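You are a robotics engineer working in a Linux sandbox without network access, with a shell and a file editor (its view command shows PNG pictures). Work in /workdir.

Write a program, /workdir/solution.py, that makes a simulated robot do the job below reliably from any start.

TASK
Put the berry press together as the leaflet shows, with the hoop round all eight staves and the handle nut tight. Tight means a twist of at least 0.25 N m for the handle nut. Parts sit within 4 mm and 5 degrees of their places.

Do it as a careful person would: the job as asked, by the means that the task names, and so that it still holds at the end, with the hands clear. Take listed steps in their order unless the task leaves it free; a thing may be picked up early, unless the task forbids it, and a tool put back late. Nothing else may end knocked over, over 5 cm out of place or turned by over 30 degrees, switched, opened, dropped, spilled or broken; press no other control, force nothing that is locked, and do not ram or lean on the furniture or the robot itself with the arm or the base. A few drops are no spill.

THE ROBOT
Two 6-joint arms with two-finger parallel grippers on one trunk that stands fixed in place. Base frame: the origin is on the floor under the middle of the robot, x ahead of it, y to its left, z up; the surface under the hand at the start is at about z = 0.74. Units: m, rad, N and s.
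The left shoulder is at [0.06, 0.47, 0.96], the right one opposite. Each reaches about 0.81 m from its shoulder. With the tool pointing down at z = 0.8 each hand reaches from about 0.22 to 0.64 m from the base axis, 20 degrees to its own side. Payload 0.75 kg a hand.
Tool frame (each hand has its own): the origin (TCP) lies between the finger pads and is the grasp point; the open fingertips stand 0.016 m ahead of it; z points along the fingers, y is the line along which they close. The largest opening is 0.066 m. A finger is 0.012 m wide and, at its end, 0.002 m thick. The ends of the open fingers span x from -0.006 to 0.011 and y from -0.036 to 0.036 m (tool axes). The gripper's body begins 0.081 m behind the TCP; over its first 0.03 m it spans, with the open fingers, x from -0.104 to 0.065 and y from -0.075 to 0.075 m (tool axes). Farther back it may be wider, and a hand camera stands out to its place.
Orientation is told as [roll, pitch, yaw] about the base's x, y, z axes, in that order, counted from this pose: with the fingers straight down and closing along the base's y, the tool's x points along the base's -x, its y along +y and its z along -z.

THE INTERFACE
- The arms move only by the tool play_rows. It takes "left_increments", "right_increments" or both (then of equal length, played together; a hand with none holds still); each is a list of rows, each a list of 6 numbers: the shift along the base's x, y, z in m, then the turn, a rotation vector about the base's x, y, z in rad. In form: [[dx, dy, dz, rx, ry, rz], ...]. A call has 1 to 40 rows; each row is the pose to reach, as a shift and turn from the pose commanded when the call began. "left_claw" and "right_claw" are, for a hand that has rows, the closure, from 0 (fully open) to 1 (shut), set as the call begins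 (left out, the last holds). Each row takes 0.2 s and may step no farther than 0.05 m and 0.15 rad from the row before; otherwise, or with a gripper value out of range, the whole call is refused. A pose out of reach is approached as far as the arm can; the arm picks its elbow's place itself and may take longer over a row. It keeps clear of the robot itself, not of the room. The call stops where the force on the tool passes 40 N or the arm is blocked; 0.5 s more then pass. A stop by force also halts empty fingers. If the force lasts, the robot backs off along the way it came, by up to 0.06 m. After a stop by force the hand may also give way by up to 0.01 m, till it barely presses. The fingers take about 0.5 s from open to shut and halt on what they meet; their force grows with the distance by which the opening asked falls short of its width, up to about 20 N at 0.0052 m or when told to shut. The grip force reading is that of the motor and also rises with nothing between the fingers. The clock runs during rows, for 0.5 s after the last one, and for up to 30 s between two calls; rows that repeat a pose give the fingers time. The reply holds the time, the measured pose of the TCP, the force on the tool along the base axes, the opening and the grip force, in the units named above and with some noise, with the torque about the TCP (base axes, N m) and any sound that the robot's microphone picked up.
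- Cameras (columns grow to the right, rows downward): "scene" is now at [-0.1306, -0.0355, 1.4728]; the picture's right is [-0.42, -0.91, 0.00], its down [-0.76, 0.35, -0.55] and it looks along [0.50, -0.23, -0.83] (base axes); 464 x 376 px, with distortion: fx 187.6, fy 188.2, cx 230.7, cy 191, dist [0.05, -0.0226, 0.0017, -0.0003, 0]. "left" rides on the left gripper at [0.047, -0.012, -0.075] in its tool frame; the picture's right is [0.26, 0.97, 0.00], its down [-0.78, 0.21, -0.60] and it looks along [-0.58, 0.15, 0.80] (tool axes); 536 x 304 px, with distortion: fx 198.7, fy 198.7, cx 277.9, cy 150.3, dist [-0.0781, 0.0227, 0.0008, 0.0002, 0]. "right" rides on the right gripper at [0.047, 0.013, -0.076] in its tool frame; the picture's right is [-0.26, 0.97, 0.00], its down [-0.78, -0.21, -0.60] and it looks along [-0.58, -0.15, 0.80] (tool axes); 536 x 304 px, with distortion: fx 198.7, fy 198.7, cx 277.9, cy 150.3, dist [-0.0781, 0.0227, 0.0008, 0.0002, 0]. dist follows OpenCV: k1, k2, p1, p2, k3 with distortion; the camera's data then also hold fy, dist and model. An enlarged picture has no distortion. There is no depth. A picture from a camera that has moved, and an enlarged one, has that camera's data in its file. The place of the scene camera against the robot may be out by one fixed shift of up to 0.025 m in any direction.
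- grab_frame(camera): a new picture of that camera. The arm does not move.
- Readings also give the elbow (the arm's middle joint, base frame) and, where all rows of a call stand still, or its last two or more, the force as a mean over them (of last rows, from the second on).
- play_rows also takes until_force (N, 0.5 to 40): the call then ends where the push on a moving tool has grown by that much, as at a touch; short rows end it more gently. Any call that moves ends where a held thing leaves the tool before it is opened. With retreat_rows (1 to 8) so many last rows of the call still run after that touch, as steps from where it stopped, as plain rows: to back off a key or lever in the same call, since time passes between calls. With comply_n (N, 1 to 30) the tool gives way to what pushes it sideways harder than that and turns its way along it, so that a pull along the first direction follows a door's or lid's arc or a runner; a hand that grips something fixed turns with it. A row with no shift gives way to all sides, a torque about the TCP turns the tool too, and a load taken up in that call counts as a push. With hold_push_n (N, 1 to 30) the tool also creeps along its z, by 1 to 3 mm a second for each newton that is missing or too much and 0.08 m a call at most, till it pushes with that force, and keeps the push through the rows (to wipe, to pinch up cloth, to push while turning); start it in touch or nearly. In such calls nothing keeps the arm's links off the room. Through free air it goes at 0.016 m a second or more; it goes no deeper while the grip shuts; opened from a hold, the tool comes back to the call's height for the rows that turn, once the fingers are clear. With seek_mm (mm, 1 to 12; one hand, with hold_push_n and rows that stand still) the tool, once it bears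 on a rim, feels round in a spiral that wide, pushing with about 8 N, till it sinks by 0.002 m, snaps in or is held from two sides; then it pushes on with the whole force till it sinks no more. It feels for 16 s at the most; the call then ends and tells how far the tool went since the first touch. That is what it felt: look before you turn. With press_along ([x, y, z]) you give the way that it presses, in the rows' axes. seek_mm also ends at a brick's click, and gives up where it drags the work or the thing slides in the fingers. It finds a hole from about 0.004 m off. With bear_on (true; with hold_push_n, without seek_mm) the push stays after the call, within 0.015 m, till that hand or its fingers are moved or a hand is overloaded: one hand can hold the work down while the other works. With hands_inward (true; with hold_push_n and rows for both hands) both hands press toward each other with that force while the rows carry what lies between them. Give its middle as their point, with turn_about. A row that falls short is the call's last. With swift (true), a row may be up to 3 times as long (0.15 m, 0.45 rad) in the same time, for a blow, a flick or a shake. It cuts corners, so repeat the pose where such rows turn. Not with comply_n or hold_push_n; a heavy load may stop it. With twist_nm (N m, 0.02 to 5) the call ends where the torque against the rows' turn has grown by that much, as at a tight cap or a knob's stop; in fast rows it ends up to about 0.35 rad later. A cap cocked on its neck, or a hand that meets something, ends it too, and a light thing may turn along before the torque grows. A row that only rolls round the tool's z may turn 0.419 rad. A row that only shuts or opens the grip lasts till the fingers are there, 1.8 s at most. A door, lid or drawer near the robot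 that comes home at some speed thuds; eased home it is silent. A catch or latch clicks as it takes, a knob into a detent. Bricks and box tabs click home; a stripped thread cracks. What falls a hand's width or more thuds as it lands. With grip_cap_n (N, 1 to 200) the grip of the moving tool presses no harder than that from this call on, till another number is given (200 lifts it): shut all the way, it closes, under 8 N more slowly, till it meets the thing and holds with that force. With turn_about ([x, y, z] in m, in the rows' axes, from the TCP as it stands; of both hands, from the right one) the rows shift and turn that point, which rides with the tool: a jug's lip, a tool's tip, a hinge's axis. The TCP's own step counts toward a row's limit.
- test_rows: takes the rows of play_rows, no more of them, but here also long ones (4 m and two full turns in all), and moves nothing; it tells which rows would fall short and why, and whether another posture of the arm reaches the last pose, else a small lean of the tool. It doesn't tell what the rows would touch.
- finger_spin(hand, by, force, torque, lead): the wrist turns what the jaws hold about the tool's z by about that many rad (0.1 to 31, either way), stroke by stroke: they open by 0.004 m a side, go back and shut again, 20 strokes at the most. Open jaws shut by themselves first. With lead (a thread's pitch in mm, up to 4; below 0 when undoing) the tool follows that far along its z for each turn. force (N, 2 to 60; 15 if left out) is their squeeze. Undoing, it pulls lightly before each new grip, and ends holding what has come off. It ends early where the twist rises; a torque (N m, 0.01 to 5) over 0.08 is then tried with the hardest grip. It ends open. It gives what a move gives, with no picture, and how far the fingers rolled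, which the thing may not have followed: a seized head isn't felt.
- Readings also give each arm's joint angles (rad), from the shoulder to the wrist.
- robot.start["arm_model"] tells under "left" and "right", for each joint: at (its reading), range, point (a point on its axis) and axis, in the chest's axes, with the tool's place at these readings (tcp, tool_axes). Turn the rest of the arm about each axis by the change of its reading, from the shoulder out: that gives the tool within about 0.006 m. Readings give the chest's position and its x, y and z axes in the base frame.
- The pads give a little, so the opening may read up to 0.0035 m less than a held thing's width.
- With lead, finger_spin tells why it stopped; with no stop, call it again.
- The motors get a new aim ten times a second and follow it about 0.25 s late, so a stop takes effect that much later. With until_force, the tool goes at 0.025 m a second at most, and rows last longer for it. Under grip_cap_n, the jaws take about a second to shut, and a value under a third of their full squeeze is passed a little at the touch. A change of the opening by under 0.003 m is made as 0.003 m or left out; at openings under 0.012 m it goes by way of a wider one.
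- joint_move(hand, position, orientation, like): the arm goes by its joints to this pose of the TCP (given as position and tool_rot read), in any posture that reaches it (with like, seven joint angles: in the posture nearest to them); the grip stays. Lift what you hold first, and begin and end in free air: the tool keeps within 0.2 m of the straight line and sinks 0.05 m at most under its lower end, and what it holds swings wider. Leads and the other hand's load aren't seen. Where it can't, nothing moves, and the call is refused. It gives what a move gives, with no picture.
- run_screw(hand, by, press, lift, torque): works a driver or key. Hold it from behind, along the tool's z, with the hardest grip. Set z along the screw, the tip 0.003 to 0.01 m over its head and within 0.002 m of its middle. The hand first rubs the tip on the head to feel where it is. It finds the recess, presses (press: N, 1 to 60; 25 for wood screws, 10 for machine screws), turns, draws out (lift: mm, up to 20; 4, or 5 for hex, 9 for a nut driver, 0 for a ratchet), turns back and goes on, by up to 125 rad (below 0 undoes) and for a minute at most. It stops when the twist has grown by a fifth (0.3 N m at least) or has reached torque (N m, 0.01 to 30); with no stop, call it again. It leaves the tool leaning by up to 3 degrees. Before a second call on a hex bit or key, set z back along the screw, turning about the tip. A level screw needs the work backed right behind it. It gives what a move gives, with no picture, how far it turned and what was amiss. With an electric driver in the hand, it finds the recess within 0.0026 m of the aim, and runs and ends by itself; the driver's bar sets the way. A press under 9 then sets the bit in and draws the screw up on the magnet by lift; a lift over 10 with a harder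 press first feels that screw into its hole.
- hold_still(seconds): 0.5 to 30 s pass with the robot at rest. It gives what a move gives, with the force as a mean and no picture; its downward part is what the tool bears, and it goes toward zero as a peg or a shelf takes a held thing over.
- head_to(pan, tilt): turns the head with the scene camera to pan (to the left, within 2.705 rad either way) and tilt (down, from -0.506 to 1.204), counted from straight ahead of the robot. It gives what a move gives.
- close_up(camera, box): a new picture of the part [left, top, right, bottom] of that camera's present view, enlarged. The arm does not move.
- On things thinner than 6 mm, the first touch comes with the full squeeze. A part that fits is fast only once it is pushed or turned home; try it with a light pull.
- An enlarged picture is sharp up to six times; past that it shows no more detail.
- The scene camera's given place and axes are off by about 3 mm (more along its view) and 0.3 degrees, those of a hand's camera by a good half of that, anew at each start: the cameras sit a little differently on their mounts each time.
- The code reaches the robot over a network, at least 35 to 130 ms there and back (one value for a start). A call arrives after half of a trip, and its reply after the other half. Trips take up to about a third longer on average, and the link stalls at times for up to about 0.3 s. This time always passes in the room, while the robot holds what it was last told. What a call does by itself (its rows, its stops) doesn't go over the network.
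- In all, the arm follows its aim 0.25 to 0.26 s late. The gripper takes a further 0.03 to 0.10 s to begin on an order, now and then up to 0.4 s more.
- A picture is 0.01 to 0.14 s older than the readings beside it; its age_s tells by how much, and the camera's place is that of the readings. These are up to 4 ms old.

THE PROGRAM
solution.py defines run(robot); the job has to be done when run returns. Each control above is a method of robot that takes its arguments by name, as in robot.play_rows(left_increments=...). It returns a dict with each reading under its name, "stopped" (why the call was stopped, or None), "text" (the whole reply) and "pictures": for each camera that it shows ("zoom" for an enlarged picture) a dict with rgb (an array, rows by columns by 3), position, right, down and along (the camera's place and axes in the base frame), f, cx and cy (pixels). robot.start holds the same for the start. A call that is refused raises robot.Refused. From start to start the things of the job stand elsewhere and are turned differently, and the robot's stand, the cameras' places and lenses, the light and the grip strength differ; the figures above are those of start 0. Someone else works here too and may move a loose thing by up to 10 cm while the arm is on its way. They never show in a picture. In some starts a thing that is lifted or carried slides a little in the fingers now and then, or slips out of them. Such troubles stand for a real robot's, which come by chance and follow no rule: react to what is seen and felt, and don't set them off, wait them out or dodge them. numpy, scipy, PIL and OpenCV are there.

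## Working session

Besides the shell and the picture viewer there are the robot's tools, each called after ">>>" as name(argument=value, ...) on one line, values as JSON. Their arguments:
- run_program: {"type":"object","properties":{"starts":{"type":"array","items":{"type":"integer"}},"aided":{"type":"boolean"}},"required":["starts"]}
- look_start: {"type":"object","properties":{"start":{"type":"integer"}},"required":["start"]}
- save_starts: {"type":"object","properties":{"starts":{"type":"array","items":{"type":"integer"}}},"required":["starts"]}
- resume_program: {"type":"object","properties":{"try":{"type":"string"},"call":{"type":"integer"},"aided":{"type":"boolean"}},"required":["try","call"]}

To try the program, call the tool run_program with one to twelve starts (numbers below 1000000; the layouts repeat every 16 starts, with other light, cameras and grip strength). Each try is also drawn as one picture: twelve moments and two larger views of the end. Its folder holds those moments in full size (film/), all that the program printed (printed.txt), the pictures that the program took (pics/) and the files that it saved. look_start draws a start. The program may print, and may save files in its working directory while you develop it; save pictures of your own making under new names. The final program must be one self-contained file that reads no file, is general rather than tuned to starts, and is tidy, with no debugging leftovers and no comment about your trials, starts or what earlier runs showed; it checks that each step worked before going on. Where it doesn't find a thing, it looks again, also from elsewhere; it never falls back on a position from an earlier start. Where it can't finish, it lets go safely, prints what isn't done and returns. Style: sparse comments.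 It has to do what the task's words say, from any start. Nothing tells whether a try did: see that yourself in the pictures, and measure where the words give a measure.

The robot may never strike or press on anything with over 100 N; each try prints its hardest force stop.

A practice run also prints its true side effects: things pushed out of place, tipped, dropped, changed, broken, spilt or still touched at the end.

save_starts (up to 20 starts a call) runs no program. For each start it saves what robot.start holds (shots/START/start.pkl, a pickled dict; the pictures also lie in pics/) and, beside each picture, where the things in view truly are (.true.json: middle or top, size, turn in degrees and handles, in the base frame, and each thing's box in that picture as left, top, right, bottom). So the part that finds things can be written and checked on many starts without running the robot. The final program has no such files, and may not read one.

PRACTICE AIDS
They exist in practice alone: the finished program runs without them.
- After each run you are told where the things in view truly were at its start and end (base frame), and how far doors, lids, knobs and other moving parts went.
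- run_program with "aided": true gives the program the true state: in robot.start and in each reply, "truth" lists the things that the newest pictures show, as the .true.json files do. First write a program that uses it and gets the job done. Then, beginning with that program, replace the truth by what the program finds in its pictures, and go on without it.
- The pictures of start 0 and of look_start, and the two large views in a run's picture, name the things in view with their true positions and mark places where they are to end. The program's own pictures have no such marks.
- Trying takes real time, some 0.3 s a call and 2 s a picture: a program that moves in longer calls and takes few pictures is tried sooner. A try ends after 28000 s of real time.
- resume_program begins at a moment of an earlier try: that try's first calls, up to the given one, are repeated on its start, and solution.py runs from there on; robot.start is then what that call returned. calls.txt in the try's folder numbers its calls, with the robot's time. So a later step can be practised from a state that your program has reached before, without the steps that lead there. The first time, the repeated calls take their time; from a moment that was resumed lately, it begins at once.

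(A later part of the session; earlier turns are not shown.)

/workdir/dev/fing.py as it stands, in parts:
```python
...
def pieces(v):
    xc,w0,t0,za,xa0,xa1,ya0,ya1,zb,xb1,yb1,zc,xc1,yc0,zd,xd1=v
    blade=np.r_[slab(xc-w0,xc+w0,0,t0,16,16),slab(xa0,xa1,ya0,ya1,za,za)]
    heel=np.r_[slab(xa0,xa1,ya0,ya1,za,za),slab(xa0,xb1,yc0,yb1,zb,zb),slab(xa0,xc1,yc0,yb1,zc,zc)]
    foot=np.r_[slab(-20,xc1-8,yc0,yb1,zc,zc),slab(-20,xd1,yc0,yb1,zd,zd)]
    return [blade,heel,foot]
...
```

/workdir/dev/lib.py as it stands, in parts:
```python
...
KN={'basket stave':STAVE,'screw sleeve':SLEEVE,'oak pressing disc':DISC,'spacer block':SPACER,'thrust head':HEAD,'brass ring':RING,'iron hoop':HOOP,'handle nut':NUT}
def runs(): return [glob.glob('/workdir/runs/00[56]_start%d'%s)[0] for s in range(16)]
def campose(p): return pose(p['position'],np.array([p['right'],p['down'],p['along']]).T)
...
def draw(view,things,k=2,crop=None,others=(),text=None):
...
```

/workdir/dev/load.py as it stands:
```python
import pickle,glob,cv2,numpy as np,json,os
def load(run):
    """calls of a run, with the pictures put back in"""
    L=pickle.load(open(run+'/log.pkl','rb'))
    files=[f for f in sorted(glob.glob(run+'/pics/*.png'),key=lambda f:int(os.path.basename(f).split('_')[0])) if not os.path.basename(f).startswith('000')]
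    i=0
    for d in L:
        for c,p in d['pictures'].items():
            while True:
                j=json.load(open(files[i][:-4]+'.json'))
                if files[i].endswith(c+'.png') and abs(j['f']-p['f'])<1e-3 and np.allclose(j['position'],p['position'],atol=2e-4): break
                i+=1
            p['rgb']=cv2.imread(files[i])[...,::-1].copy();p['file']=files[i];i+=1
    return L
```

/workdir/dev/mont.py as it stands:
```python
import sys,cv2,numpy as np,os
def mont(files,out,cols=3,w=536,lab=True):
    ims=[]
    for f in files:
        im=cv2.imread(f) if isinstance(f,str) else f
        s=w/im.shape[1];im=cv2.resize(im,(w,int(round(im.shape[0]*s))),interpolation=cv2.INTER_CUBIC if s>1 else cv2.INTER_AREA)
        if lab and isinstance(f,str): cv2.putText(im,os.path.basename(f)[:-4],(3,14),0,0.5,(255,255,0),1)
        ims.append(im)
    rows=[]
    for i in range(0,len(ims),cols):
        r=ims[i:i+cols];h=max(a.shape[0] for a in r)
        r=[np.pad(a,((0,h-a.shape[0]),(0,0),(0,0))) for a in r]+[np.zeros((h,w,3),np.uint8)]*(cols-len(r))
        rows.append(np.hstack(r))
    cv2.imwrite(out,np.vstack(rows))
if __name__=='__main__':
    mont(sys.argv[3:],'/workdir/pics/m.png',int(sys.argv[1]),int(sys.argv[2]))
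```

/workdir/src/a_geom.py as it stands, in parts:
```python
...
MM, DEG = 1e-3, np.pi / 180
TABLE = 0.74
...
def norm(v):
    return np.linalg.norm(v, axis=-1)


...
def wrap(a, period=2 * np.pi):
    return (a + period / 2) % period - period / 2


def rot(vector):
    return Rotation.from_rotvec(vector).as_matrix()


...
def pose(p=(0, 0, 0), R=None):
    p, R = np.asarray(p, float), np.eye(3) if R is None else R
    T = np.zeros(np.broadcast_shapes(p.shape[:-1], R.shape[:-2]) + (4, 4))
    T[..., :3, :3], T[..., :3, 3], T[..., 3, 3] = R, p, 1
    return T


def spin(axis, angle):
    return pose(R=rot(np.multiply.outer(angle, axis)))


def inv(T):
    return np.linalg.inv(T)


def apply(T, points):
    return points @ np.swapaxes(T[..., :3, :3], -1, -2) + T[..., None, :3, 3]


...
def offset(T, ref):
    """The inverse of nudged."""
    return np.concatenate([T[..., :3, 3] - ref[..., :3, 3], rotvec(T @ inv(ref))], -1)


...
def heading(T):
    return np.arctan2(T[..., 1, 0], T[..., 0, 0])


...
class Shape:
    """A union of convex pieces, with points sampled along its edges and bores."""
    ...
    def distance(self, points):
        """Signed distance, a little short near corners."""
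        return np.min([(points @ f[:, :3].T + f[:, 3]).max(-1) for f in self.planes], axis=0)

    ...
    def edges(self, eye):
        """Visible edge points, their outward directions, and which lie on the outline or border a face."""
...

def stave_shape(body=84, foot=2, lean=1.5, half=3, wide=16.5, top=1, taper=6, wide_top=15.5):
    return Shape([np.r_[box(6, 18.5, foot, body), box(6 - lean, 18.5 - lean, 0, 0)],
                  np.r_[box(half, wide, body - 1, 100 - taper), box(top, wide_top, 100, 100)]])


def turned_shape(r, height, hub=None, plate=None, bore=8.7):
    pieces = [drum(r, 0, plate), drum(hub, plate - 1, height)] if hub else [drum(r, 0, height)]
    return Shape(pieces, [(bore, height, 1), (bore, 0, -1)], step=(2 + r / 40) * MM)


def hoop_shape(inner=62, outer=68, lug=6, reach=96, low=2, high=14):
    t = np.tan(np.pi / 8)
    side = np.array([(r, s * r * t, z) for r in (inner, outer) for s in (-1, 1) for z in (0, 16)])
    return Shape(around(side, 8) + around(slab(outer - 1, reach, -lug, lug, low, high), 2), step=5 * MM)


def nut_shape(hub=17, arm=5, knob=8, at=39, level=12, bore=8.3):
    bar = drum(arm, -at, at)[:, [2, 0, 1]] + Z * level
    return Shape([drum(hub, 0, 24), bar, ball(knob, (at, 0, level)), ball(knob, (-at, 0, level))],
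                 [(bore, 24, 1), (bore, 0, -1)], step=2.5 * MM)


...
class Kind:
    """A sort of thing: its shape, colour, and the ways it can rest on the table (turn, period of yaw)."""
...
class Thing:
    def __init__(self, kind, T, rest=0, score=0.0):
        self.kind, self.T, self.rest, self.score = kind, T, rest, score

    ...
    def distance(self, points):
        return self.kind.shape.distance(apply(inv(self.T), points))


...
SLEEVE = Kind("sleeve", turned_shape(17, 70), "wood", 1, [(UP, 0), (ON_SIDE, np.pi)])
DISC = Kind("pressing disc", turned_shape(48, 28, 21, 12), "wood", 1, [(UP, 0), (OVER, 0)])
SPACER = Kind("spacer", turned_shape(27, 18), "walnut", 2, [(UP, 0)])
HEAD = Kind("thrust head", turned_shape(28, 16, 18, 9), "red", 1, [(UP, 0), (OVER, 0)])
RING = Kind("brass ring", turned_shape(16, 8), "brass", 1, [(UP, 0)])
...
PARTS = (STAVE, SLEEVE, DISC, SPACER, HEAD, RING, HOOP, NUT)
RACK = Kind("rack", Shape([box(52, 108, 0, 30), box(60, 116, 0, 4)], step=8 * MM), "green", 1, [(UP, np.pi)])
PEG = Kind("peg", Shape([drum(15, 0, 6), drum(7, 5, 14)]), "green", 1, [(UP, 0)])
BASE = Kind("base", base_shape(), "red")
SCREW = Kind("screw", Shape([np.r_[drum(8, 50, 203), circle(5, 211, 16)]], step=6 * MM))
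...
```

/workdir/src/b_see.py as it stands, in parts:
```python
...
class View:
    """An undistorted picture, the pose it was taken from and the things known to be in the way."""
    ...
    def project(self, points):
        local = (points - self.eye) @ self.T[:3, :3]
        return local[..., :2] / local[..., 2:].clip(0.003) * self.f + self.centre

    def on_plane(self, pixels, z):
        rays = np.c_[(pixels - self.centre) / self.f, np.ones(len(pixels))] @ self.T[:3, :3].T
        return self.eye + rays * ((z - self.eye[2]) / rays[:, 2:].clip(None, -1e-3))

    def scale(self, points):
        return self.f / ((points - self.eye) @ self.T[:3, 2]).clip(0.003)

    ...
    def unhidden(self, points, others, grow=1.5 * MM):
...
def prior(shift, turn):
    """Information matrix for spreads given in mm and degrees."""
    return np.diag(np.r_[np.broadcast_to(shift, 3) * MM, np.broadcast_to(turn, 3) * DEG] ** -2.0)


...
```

View /workdir/pics/m.png

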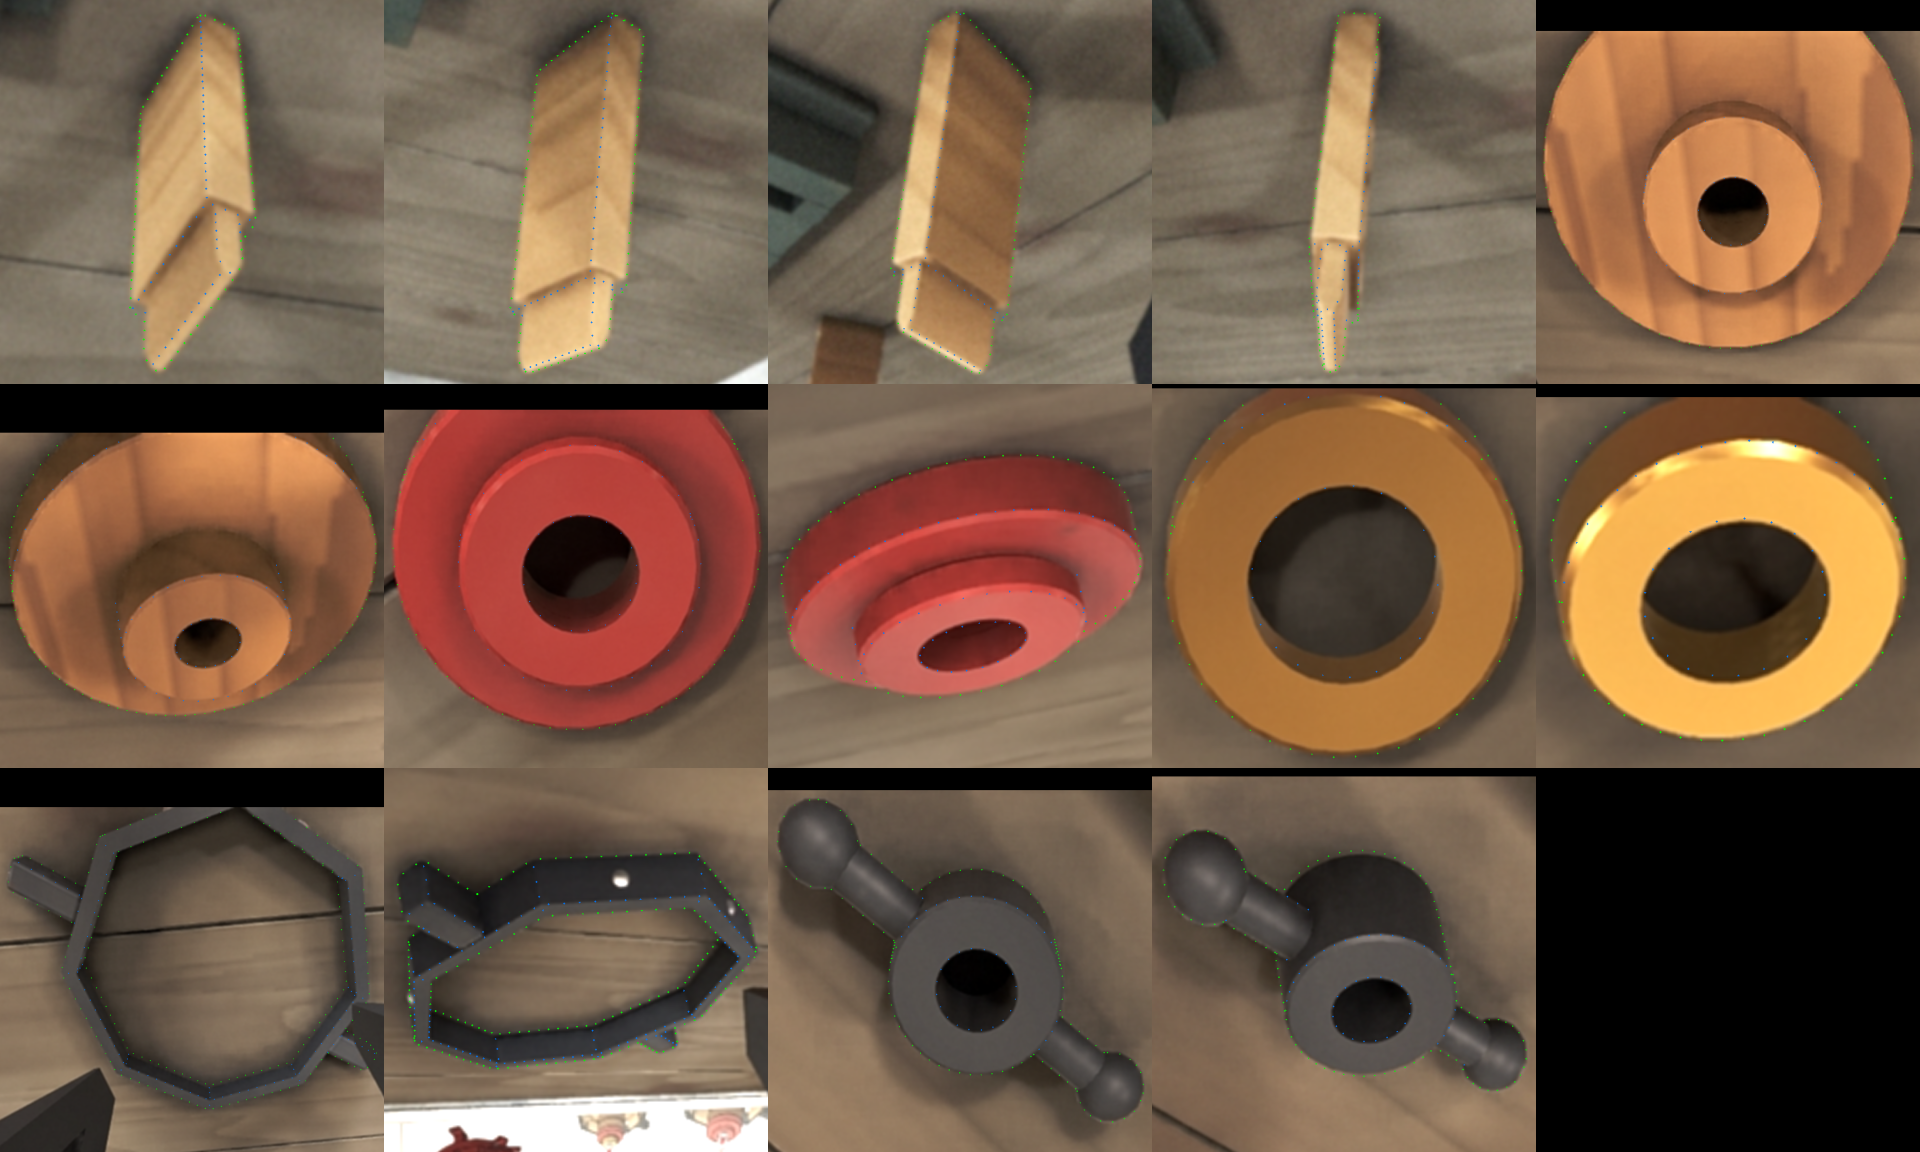

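```bash
cd /workdir/src; python3 - <<'E'
s=open('a_geom.py').read()
s=s.replace("def stave_shape(body=84, foot=2, lean=1.5, half=3, wide=16.5, top=1, taper=6, wide_top=15.5):","def stave_shape(body=83.5, foot=2, lean=1.5, half=3, wide=16.8, top=1.5, taper=4, wide_top=16.4):")
s=s.replace("bore=8.7):","bore=8.4):").replace("reach=96, low=2, high=14","reach=95.5, low=1, high=15").replace("hub=17, arm=5, knob=8, at=39, level=12, bore=8.3","hub=17.5, arm=5, knob=7.9, at=39, level=14.3, bore=8.1")
s=s.replace("turned_shape(48, 28, 21, 12)","turned_shape(48, 28, 22, 11.5)").replace("turned_shape(28, 16, 18, 9)","turned_shape(28, 16, 18, 8.5)")
open('a_geom.py','w').write(s)
E
cat > c_find.py <<'E'


ZONE = np.array([[0.18, -0.98], [0.84, 0.6]])
ON_TABLE = prior([8, 8, 1.5], [0.3, 0.3, 15])


def in_zone(points):
    return ((points[..., :2] > ZONE[0]) & (points[..., :2] < ZONE[1])).all(-1)


def mosaic(pictures):
    """Joins enlarged pictures from one place into a single one: rgb, focal length, centre."""
    f = max(p["f"] for p in pictures)
    frames = np.array([(np.array([[0, 0], p["rgb"].shape[1::-1]]) - [p["cx"], p["cy"]]) * f / p["f"] for p in pictures])
    centre = -frames[:, 0].min(0)
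    rgb = np.zeros((*(frames[:, 1].max(0) + centre).astype(int)[::-1], 3), np.uint8)
    for p, frame in zip(pictures, frames):
        move = np.c_[np.eye(2) * f / p["f"], frame[0] + centre]
        cv2.warpAffine(np.ascontiguousarray(p["rgb"]), move, rgb.shape[1::-1], rgb, cv2.INTER_CUBIC, cv2.BORDER_TRANSPARENT)
    return rgb, f, centre


def blobs(view, found, least, height=0.02):
    """Pixel lists of the patches that are at least so large (m2), largest first."""
    n, labels, stats, middles = cv2.connectedComponentsWithStats(found.astype(np.uint8))
    spots = view.on_plane(middles, TABLE + height)
    area = stats[:, 4] / view.scale(spots) ** 2
    order = [k for k in np.argsort(-area) if k and area[k] > least and in_zone(spots[k])]
    return [cv2.findNonZero((labels == k).astype(np.uint8)).reshape(-1, 2) for k in order]


def settle(view, thing, others, reaches=(3, 2, 1.3, 0.8), belief=ON_TABLE):
    """Refits a thing that rests on the table and scores how well the picture bears it out."""
    fit = Fit([view], [thing], belief, reaches, others=others)
    T, rest = fit.motion @ thing.T, thing.kind.rests[thing.rest][0]
    new = Thing(thing.kind, T, thing.rest)
    points, out, outline, _ = thing.kind.shape.edges(apply(inv(T), view.eye)[0])
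    inside = apply(T, (points - out * 2.2 * MM)[outline])
    shown = view.unhidden(apply(T, points[outline]), others + view.blockers)
    if shown.sum() >= 8:
        new.score = fit.support * view.at(view.colour(thing.kind.colour), view.project(inside[shown])).mean() ** 0.5
    new.shown = shown.mean()
    new.T = pose(np.r_[new.centre[:2], TABLE], rot(Z * heading(T @ inv(rest)))) @ rest
    return new


def guesses(view, kind, pixels, unknown):
    """Resting poses of a kind that would cover a patch of its colour."""
    colour = view.colour(kind.colour)
    inner, outer = np.where(unknown, 0.6, colour), np.where(unknown, 0.3, colour)
    hull = np.zeros(colour.shape, np.uint8)
    cv2.fillConvexPoly(hull, cv2.convexHull(pixels), 1)
    cell = 3 * MM if kind.shape.radius < 0.1 else 5 * MM
    pixels = cv2.findNonZero(hull).reshape(-1, 2)
    pixels = pixels[::max(1, len(pixels) // 20000)]
    for index, (rest, period) in enumerate(kind.rests):
        spots = view.on_plane(pixels, TABLE + apply(rest, kind.shape.centre)[0, 2])[:, :2]
        spots = np.unique(np.rint(spots[in_zone(spots)] / cell) @ [1, 1j])
        if not 0 < len(spots) < 20000:
            continue
        spots = np.c_[spots.real * cell, spots.imag * cell, np.full(len(spots), TABLE)]
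        middle, ranked = spots.mean(0), []
        for yaw in np.arange(0, period or 0.1, (7.5 if kind.shape.radius > 0.08 else 15) * DEG):
            T = spin(Z, yaw) @ rest
            points, out, outline, _ = kind.shape.edges(apply(inv(T), view.eye - middle)[0])
            pick = np.flatnonzero(outline)[::max(1, outline.sum() // 36)]
            points, out = apply(T, points[pick]), out[pick] @ T[:3, :3].T

            def cover(image, where, depth, stride=1):
                return view.at(image, view.project(where[:, None] + (points - out * depth * MM)[::stride]), 0.45).mean(1)

            near = spots[np.argsort(-cover(inner, spots, 3, 4) + 0.4 * cover(outer, spots, -4, 4))[:40]]
            score = (cover(inner, near, 1.5) + cover(inner, near, 4.5)) / 2 - 0.5 * cover(outer, near, -2.5)
            ranked.append(Thing(kind, pose(near[score.argmax()]) @ T, index, score.max()))
        ranked.sort(key=lambda t: -t.score)
        chosen = []
        for t in ranked:
            if len(chosen) < 3 and t.score > max(0.45, ranked[0].score - 0.12):
                if all(norm(offset(t.T, c.T) * [1, 1, 1, 0.03, 0.03, 0.03]) > 0.013 for c in chosen):
                    chosen.append(t)
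        yield from chosen


def overlap(a, b):
    if norm(a.centre - b.centre) > a.kind.shape.radius + b.kind.shape.radius:
        return False
    return min(b.distance(apply(a.T, a.kind.shape.points)).min(), a.distance(apply(b.T, b.kind.shape.points)).min()) < -4 * MM


def discover(view, kinds, known):
    """Explains the coloured patches that the known things leave over."""
    found = []
    for name in dict.fromkeys(k.colour for k in kinds):
        spent = np.zeros(view.size[::-1], bool)
        solid = cv2.morphologyEx((view.colour(name) > 0.5).astype(np.uint8), cv2.MORPH_OPEN, np.ones((3, 3))) > 0
        for _ in range(24):
            others = known + found
            unknown = view.mask(others + view.blockers, 2) > 0
            patches = blobs(view, solid & ~unknown & ~spent, 2.2e-4)
            if not patches:
                break
            fresh = solid & ~unknown
            best, merit = None, 0
            for kind in (k for k in kinds if k.colour == name):
                for guess in guesses(view, kind, patches[0], unknown):
                    thing = settle(view, guess, others)
                    if thing.score > max(0.45, merit - 0.25) and thing.shown > 0.3 and not any(overlap(thing, o) for o in others):
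                        mask = view.mask([thing]) > 0
                        new = (mask & fresh).sum() / max(1, mask.sum())
                        if new > 0.2 and thing.score + 0.25 * new > merit:
                            best, merit = thing, thing.score + 0.25 * new
            if best:
                found.append(best)
            else:
                spent[patches[0][:, 1], patches[0][:, 0]] = True
    return [settle(view, t, [o for o in known + found if o is not t], (2, 1.3, 0.8)) for t in found]


def press_at(T):
    return [Thing(BASE, T), Thing(SCREW, T)]


def find_base(view):
    """The base's pose as this view has it, height and tilt included."""
    for pixels in blobs(view, cv2.morphologyEx((view.colour("red") > 0.5).astype(np.uint8), cv2.MORPH_OPEN, np.ones((3, 3))), 8e-3, 0.05):
        spots = view.on_plane(cv2.convexHull(pixels).reshape(-1, 2), TABLE + 0.043)[:, :2]
        moments = cv2.moments((spots / MM).astype(np.float32))
        tries = []
        for yaw in np.arange(0, 360, 20) * DEG:
            T = pose([moments["m10"] / moments["m00"] * MM, moments["m01"] / moments["m00"] * MM, TABLE], rot(Z * yaw))
            fit = Fit([view], press_at(T), prior([20, 20, 10], [0.3, 0.3, 15]), (9, 6, 4, 2.5, 1.5, 1, 0.7))
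            tries.append((fit.support, fit.motion @ T))
        support, T = max(tries, key=lambda t: t[0])
        if support > 0.4:
            return T


def find_leaflet(view, base):
    """The space that the leaflet's stand may take up: all that its white hides of the table."""
    grid = np.mgrid[0.3:0.86:0.004, base[1, 3] - 0.5:base[1, 3] + 0.45:0.004].transpose(1, 2, 0)
    white = view.at(view.colour("white") * (view.mask(press_at(base), 3) == 0), view.project(np.dstack([grid, np.full(grid.shape[:2], TABLE)])))
    white = ndimage.binary_opening(ndimage.binary_closing(white > 0.5, np.ones((3, 3))), np.ones((3, 3)))
    labels, n = ndimage.label(white)
    sizes = np.bincount(labels.ravel())[1:]
    if n and sizes.max() > 150:
        flat = grid[labels == sizes.argmax() + 1]
        flat = flat[ConvexHull(flat).vertices] / MM
        prism = np.vstack([np.c_[flat, np.full(len(flat), z)] for z in (0, 300)])
        return Thing(Kind("leaflet", Shape([prism], step=0.05)), pose(Z * TABLE))
E
sed -i 's/        self.kind, self.T, self.rest, self.score = kind, T, rest, score/        self.kind, self.T, self.rest, self.score, self.shown = kind, T, rest, score, 1.0/' a_geom.py
cat > /workdir/dev/t_survey.py <<'E'
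from lib import *
from multiprocessing import Pool
cv2.setNumThreads(1)
OUT,CAM=pickle.load(open('col.pkl','rb'))
def one(s):
    L=load(runs()[s]);P=[d['pictures']['zoom'] for d in L[4:17]];t0=time.time()
    rgb,f,c=mosaic(P);v=View(rgb,campose(P[0]),f,c);B=find_base(v)
    B0=pose([B[0,3],B[1,3],TABLE],rot(Z*heading(B)));v.T=B0@inv(B)@v.T;t1=time.time()
    lf=find_leaflet(v,B0);known=press_at(B0)+([lf] if lf else [])
    F=discover(v,(RACK,PEG)+PARTS,known);t2=time.time()
    TR=L[3]['truth'];E=[];msg=''
    sh=np.median([min((t.centre-tr['centre'] for t in F),key=norm) for tr in TR],0);used=[]
    for tr in TR:
        c=[t for t in F if t.kind is KN[tr['name']] and norm(t.centre-sh-tr['centre'])<.012]
        if not c: msg+=' MISS %s %s'%(tr['name'],tr['centre']);continue
        t=c[0];used.append(t);E.append((norm(t.centre-sh-tr['centre'])*1e3,abs(wrap(heading(t.T)/DEG-tr['yaw'],180)) if t.kind.rests[0][1] and t.rest==0 else 0,t.score))
    for t in F:
        if t not in used: msg+=' | %s %s r%d y%.0f %.2f'%(t.kind.name,t.centre[:2],t.rest,heading(t.T)/DEG,t.score)
    E=np.array(E);cv2.imwrite('/workdir/pics/sv%d.png'%s,draw(v,F+known,1,text=lambda t:'%s %.2f'%(t.kind.name,t.score)))
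    pickle.dump((B0,lf.kind.shape.pieces[0] if lf else None,[(t.kind.name,t.T,t.rest) for t in F]),open('/workdir/dev/world%d.pkl'%s,'wb'))
    return '%d t %.0f %.0f B %s dz %.1f yaw %.1f maxerr %s minscore %.2f leaf %s'%(s,t1-t0,t2-t1,B[:2,3],(B[2,3]-TABLE)*1e3,heading(B)/DEG,E[:,:2].max(0),E[:,2].min(),lf and lf.kind.shape.corners.min(0)[:2])+msg
if __name__=='__main__':
    for m in Pool(2).imap(one,[int(a) for a in sys.argv[1:]] or range(16)): print(m,flush=True)
E
cd /workdir/dev; export OMP_NUM_THREADS=1 OPENBLAS_NUM_THREADS=1; time python3 t_survey.py
```

```text
0 t 1 7 B [ 0.48 -0.32] dz 3.2 yaw -0.2 maxerr [1.62 0.63] minscore 0.60 leaf [ 0.7  -0.82] MISS basket stave [0.384, -0.082, 0.79]
1 t 1 6 B [ 0.43 -0.16] dz -0.6 yaw 0.1 maxerr [1.48 2.11] minscore 0.76 leaf [ 0.66 -0.65]
2 t 1 6 B [ 0.45 -0.14] dz -3.0 yaw 0.3 maxerr [3.44 1.25] minscore 0.80 leaf [ 0.64 -0.64]
3 t 1 5 B [ 0.43 -0.35] dz 1.0 yaw -0.1 maxerr [1.23 1.81] minscore 0.65 leaf [ 0.6  -0.85] MISS thrust head [0.278, -0.855, 0.748]
4 t 1 6 B [ 0.5  -0.01] dz -2.0 yaw 179.9 maxerr [1.95 1.06] minscore 0.75 leaf [ 0.72 -0.43]
5 t 1 5 B [ 0.42 -0.25] dz 4.4 yaw -0.2 maxerr [8.43 1.6 ] minscore 0.57 leaf [ 0.66 -0.73]
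6 t 1 6 B [ 0.42 -0.14] dz -2.2 yaw 0.1 maxerr [2.22 0.9 ] minscore 0.69 leaf [ 0.64 -0.63]
7 t 1 7 B [ 0.44 -0.19] dz -1.1 yaw 0.1 maxerr [1.14 1.17] minscore 0.78 leaf [ 0.69 -0.68]
8 t 1 6 B [ 0.45 -0.13] dz 0.8 yaw 0.6 maxerr [4.57 1.3 ] minscore 0.74 leaf [ 0.7  -0.57]
9 t 1 6 B [ 0.5  -0.18] dz -2.4 yaw -0.1 maxerr [2.4  0.59] minscore 0.84 leaf [ 0.74 -0.68]
10 t 1 6 B [ 0.46 -0.21] dz 0.5 yaw -0.3 maxerr [4.22 0.99] minscore 0.80 leaf [ 0.67 -0.68] MISS basket stave [0.303, -0.2, 0.79]
11 t 1 7 B [ 0.5  -0.03] dz -0.3 yaw 179.9 maxerr [1.86 1.35] minscore 0.73 leaf [ 0.71 -0.53] MISS basket stave [0.454, 0.423, 0.746]
12 t 1 7 B [ 0.5  -0.16] dz 7.9 yaw 0.5 maxerr [3.8  1.27] minscore 0.78 leaf [ 0.72 -0.66]
13 t 1 6 B [ 0.49 -0.32] dz -2.3 yaw -0.3 maxerr [1.97 1.61] minscore 0.76 leaf [ 0.7  -0.81] MISS basket stave [0.632, -0.217, 0.79]
14 t 1 6 B [ 0.45 -0.13] dz 8.1 yaw 0.2 maxerr [1.56 1.64] minscore 0.79 leaf [ 0.7  -0.63]
15 t 1 6 B [ 0.49 -0.32] dz -0.4 yaw 0.2 maxerr [1.84 1.53] minscore 0.84 leaf [ 0.7  -0.81]
real	1m4.033s
user	2m1.729s
sys	0m1.121s
```

```bash
cd /workdir; python3 dev/mont.py 2 960 pics/sv0.png pics/sv10.png pics/sv11.png pics/sv13.png; python3 -c "
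import cv2;print(cv2.imread('pics/sv0.png').shape)"
```

```text
(929, 2066, 3)
```

View /workdir/pics/m.png

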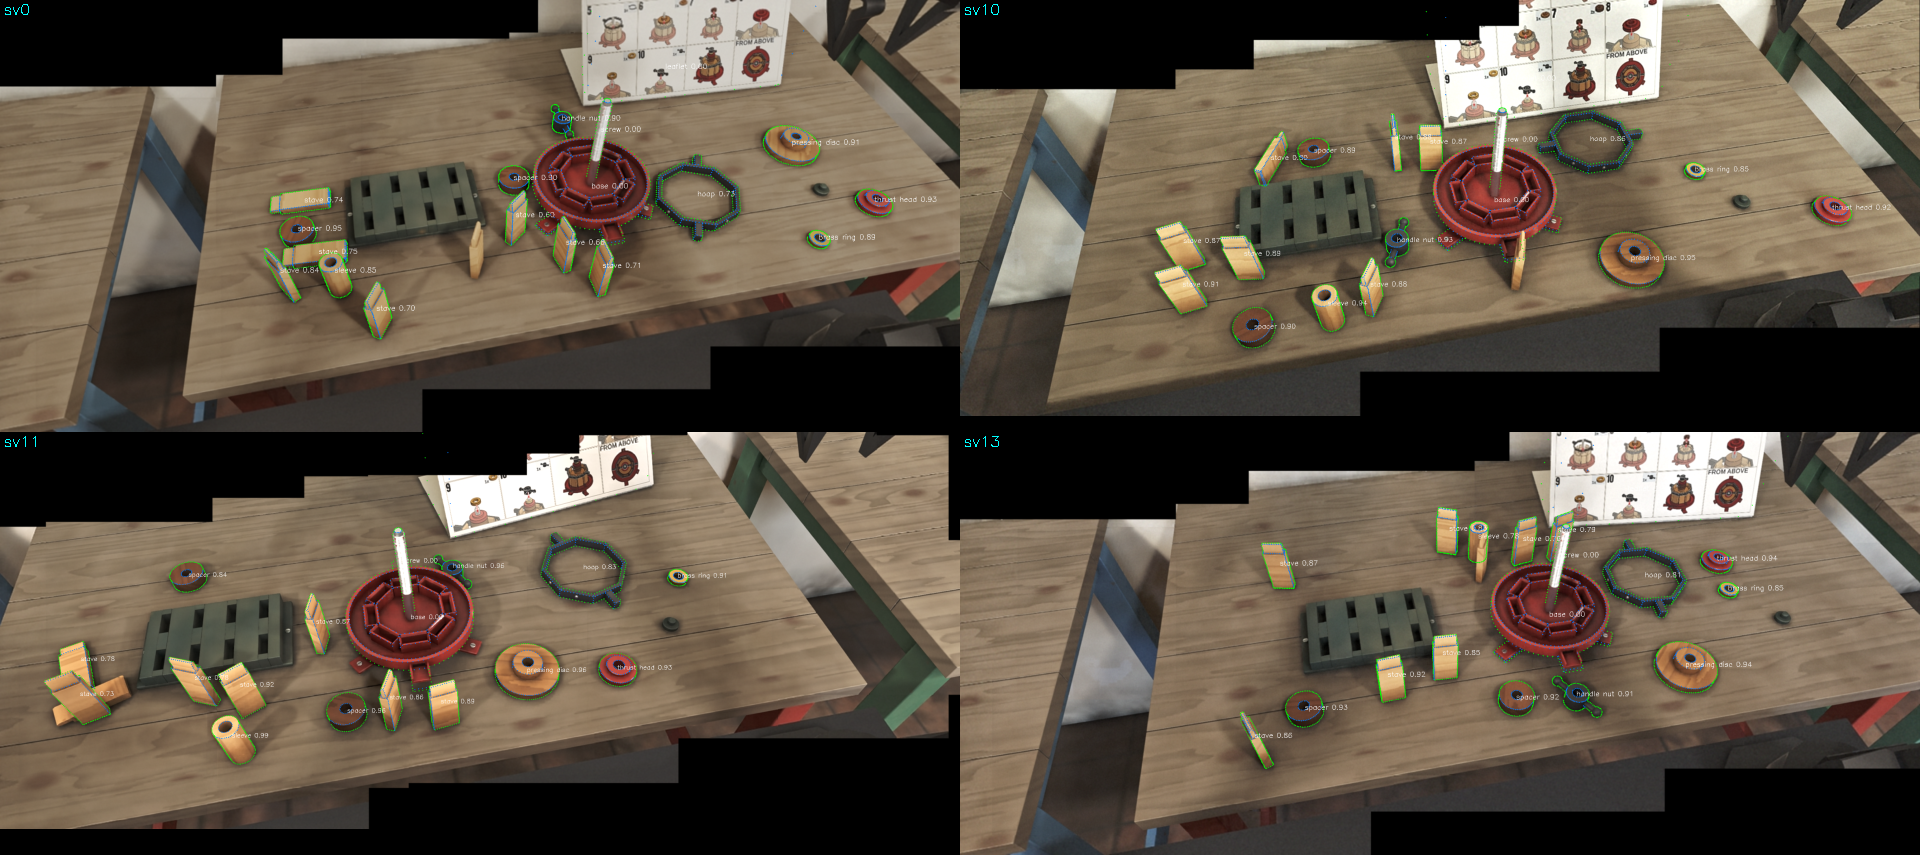

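```bash
cd /workdir/dev; cat >> lib.py <<'E'
def sceneview(s):
    L=load(runs()[s]);P=[d['pictures']['zoom'] for d in L[4:17]];rgb,f,c=mosaic(P);v=View(rgb,campose(P[0]),f,c);B=find_base(v)
    B0=pose([B[0,3],B[1,3],TABLE],rot(Z*heading(B)));v.T=B0@inv(B)@v.T;return v,B0,L
def top(v,c,half,z,res=.4):
    g=np.stack(np.meshgrid(np.arange(-half,half,res),np.arange(-half,half,res)),-1)*MM;P=np.dstack([c[0]-g[...,1],c[1]-g[...,0],np.full(g.shape[:2],z)])
    return np.clip(cv2.remap(v.rgb,v.project(P).astype(np.float32),None,cv2.INTER_CUBIC)*150/np.exp(v.tint[0]),0,255).astype(np.uint8)[...,::-1].copy()
E
cat > t1.py <<'E'
from lib import *
ims=[]
for s,c in((0,[.384,-.082]),(10,[.303,-.2])):
    v,B,L=sceneview(s);solid=v.colour('wood')>.5
    px=min(blobs(v,solid,2e-4),key=lambda p:norm(v.on_plane(p.mean(0)[None],.79)[0,:2]-c))
    for g in guesses(v,STAVE,px,np.zeros_like(solid)):
        t=settle(v,g,[]);print(s,g.rest,g.centre,heading(g.T)/DEG,g.score,'->',t.centre,heading(t.T)/DEG,t.score)
        if g.rest==0: ims.append(draw(v,[t],4,30))
    G=blobs(v,v.colour('green')>.5,2e-4);print([(len(p),v.on_plane(p.mean(0)[None],.76)[0]) for p in G])
    for p,h in zip(G[:2],(150,40)):
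        u=p.mean(0).astype(int);ims.append(np.clip(v.rgb[u[1]-h:u[1]+h,u[0]-h:u[0]+h,::-1]*1.6,0,255).astype(np.uint8))
    ims.append(top(v,v.on_plane(G[0].mean(0)[None],.76)[0],150,.77))
mont(ims,'../pics/m.png',4,480)
E
python3 t1.py
```

```text
0 0 [ 0.36 -0.1   0.79] 74.99999999999999 0.5522543 -> [ 0.35 -0.1   0.79] 66.8987090805412 0.28287071852973367
0 0 [ 0.38 -0.09  0.79] 165.0 0.4880073 -> [ 0.38 -0.09  0.79] 168.64376356237258 0.23069330313026806
0 2 [ 0.38 -0.1   0.76] 74.99999999999999 0.5020038 -> [ 0.38 -0.1   0.76] 72.51211010945099 0.20400270047227842
0 2 [ 0.4  -0.11  0.76] -105.00000000000004 0.4625756 -> [ 0.4  -0.11  0.76] -103.97586329868275 0.17393125423095693
[(36246, array([ 0.51, -0.02,  0.76])), (620, array([ 0.4 , -0.71,  0.76])), (646, array([ 0.22, -0.65,  0.76]))]
10 0 [ 0.32 -0.21  0.79] 74.99999999999999 0.76414764 -> [ 0.32 -0.21  0.79] 71.3390159748549 0.8697560740807656
10 2 [ 0.35 -0.23  0.76] -105.00000000000004 0.61554873 -> [ 0.35 -0.23  0.76] -107.02408469092545 0.34868319931565833
10 2 [ 0.36 -0.23  0.76] -120.00000000000001 0.53870106 -> [ 0.36 -0.23  0.76] -118.20256896992659 0.30636844976226285
10 2 [ 0.35 -0.23  0.76] 74.99999999999999 0.5237883 -> [ 0.35 -0.22  0.76] 70.22890109770229 0.5125898065205089
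[(45885, array([0.5 , 0.08, 0.76])), (22055, array([ 0.59, -0.92,  0.76])), (1747, array([ 0.19, -0.77,  0.76])), (833, array([ 0.38, -0.61,  0.76]))]
```

View /workdir/pics/m.png

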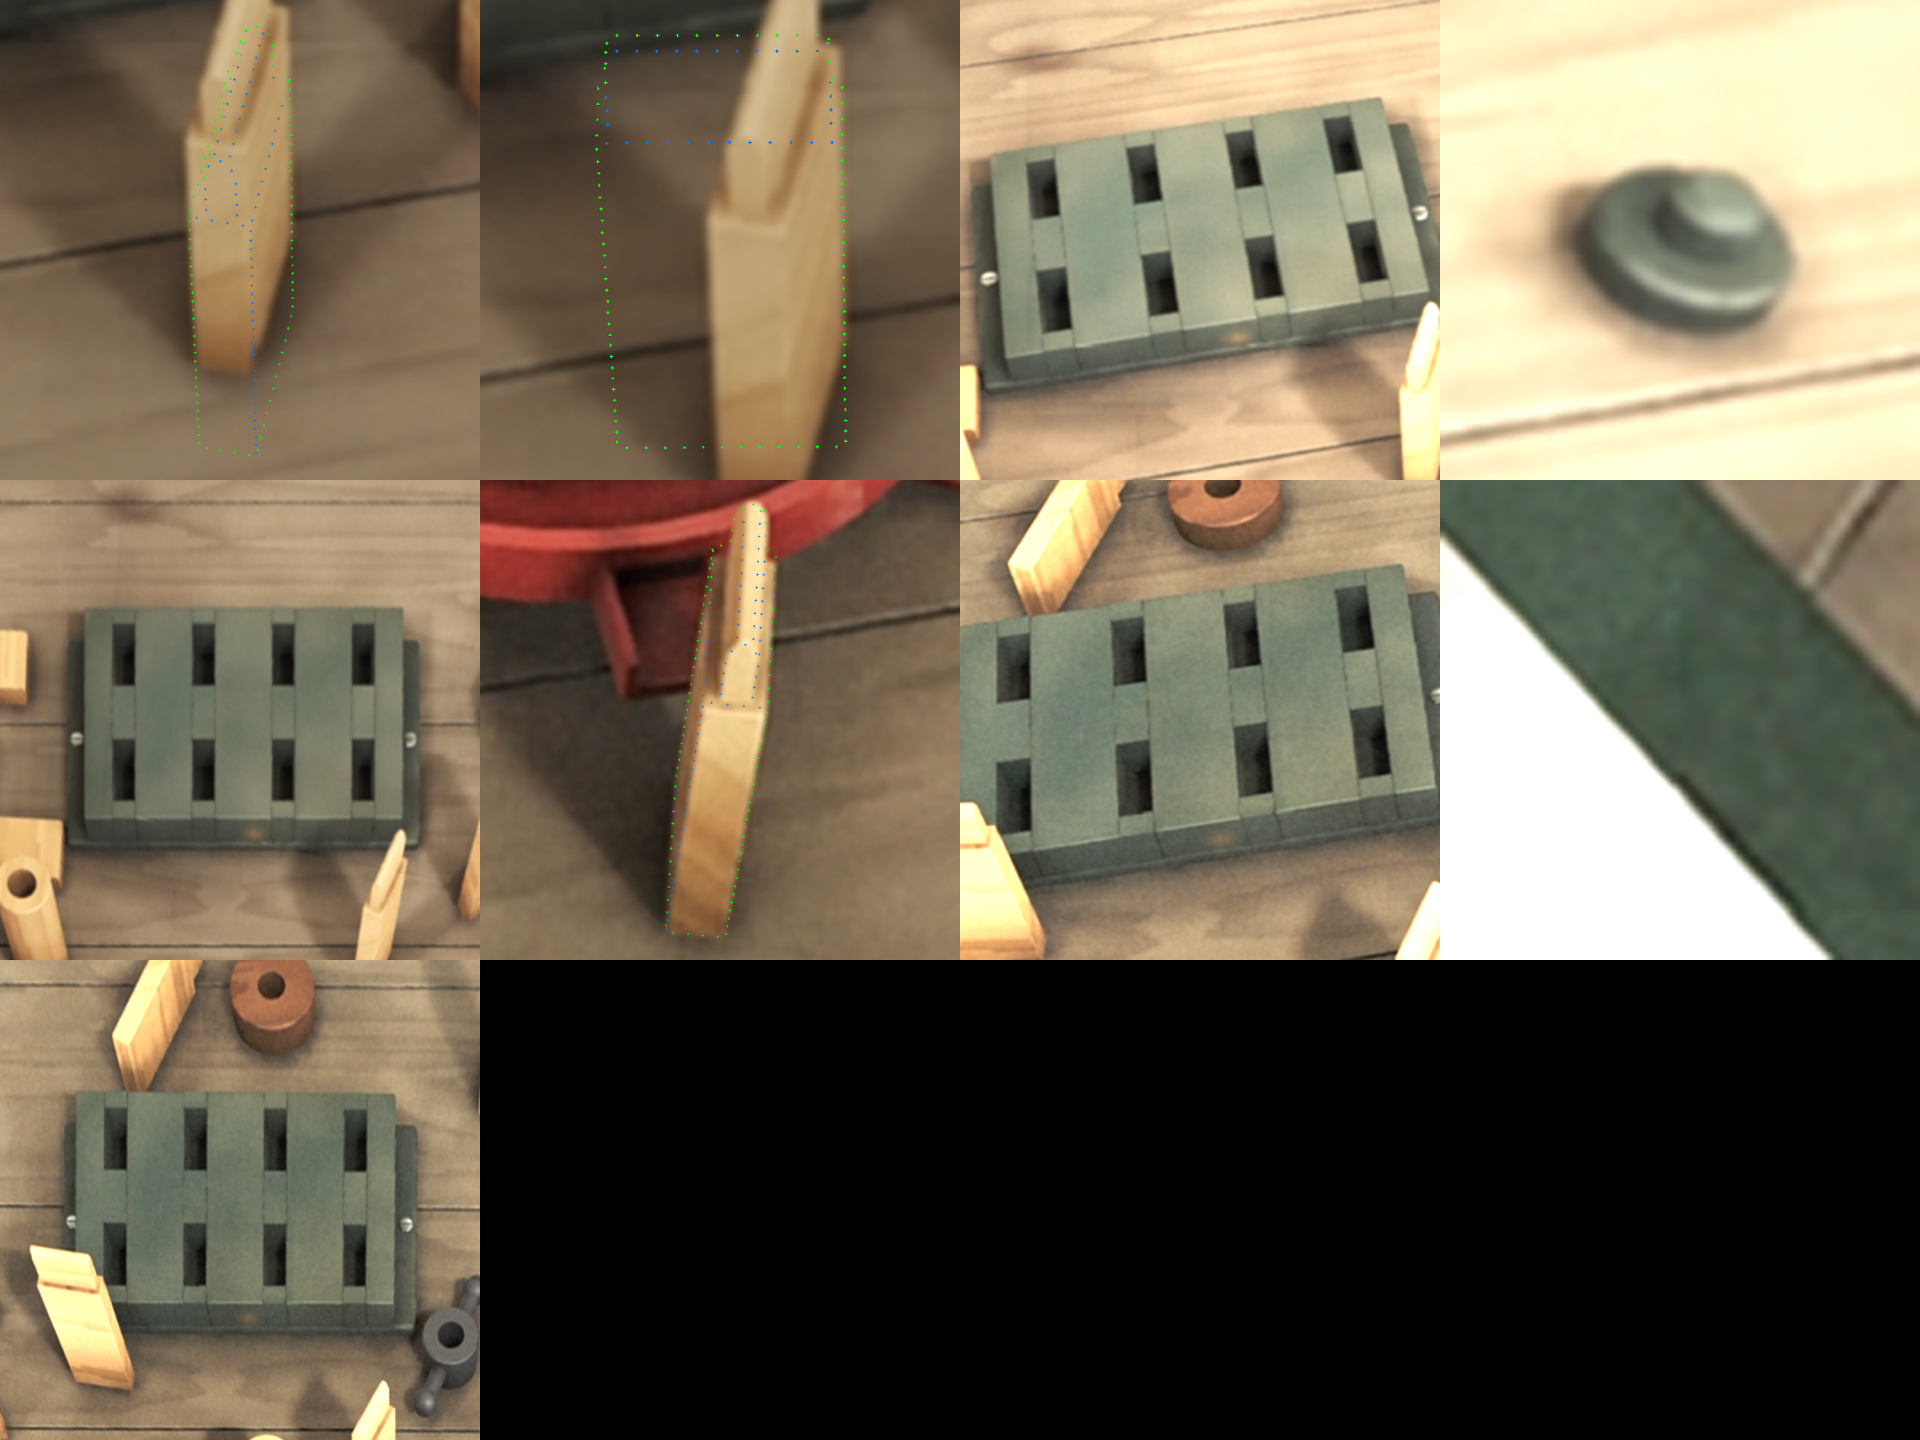

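```bash
cd /workdir/dev; cat > t2.py <<'E'
from lib import *
from scipy.optimize import minimize
OUT,CAM=pickle.load(open('col.pkl','rb'))
def raw(F):
    g=3*np.exp(F[:,0])/(np.exp(F[:,1])+1+np.exp(-F[:,2]));return np.c_[g*np.exp(F[:,1]),g,g*np.exp(-F[:,2])]-6
RAW={s:{n:raw(F[::3].astype(float)).clip(0,255) for n,F in OUT[s].items()} for s in OUT}
def ft(v,x):
    l=np.log(v+x[2])+x[0]*(v/255)**x[1];return np.c_[l.mean(1),l[:,0]-l[:,1],l[:,1]-l[:,2]]
def rel(n,x): return np.vstack([ft(RAW[s][n],x)-np.median(ft(RAW[s]['table'],x),0) for s in RAW])
def cost(x):
    F=rel('basket stave',[*x,4])[:,1:];return np.abs(F-np.median(F,0)).mean()
r=minimize(cost,[.5,4],method='Nelder-Mead');print(r.x,r.fun,cost([0,4]));x=[*r.x,4]
for n in RAW[0]: print(n,np.percentile(rel(n,x),[2,10,50,90,98],axis=0).T.round(2).tolist())
print(np.array([np.median(ft(RAW[s]['table'],x),0) for s in RAW]).T)
v,B,L=sceneview(8)
mont([top(v,B[:2,3],150,z) for z in(.745,.775,.798)],'../pics/m.png',3,640)
E
python3 t2.py
```

```text
[0.55 5.04] 0.040788266485093476 0.05632561896701973
screw sleeve [[-0.75, -0.27, 0.42, 0.84, 0.98], [0.06, 0.11, 0.18, 0.24, 0.31], [0.1, 0.16, 0.23, 0.28, 0.35]]
oak pressing disc [[-0.88, -0.42, 0.15, 0.39, 0.46], [0.15, 0.2, 0.24, 0.28, 0.33], [0.12, 0.17, 0.24, 0.28, 0.3]]
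spacer block [[-1.32, -0.91, -0.21, -0.05, 0.01], [0.07, 0.16, 0.27, 0.31, 0.33], [-0.01, 0.06, 0.11, 0.16, 0.19]]
thrust head [[-1.36, -0.84, -0.09, 0.13, 0.26], [0.5, 0.64, 0.76, 0.87, 0.95], [-0.13, -0.11, -0.08, -0.04, 0.01]]
brass ring [[-0.97, -0.76, 0.4, 0.58, 0.71], [-0.06, 0.02, 0.14, 0.2, 0.27], [-0.07, 0.14, 0.48, 0.59, 0.67]]
basket stave [[-0.35, -0.01, 0.49, 0.81, 0.99], [0.05, 0.11, 0.18, 0.24, 0.29], [0.06, 0.17, 0.23, 0.27, 0.31]]
iron hoop [[-1.2, -1.0, -0.61, -0.17, -0.06], [-0.17, -0.15, -0.12, -0.08, -0.02], [-0.26, -0.23, -0.17, -0.13, -0.09]]
handle nut [[-1.66, -1.14, -0.4, -0.17, -0.01], [-0.16, -0.14, -0.12, -0.08, -0.02], [-0.24, -0.21, -0.17, -0.14, -0.08]]
table [[-0.87, -0.42, 0.0, 0.25, 0.37], [-0.19, -0.03, 0.0, 0.03, 0.7], [-0.11, -0.05, 0.0, 0.02, 0.04]]
[[4.75 4.55 4.26 4.28 4.59 4.34 4.28 4.79 4.55 3.99 4.47 4.33 4.61 4.39 4.59 4.59]
 [0.19 0.22 0.1  0.18 0.17 0.19 0.16 0.15 0.14 0.14 0.16 0.16 0.16 0.16 0.19 0.12]
 [0.24 0.26 0.11 0.21 0.24 0.23 0.26 0.2  0.2  0.22 0.25 0.21 0.25 0.19 0.2  0.15]]
```

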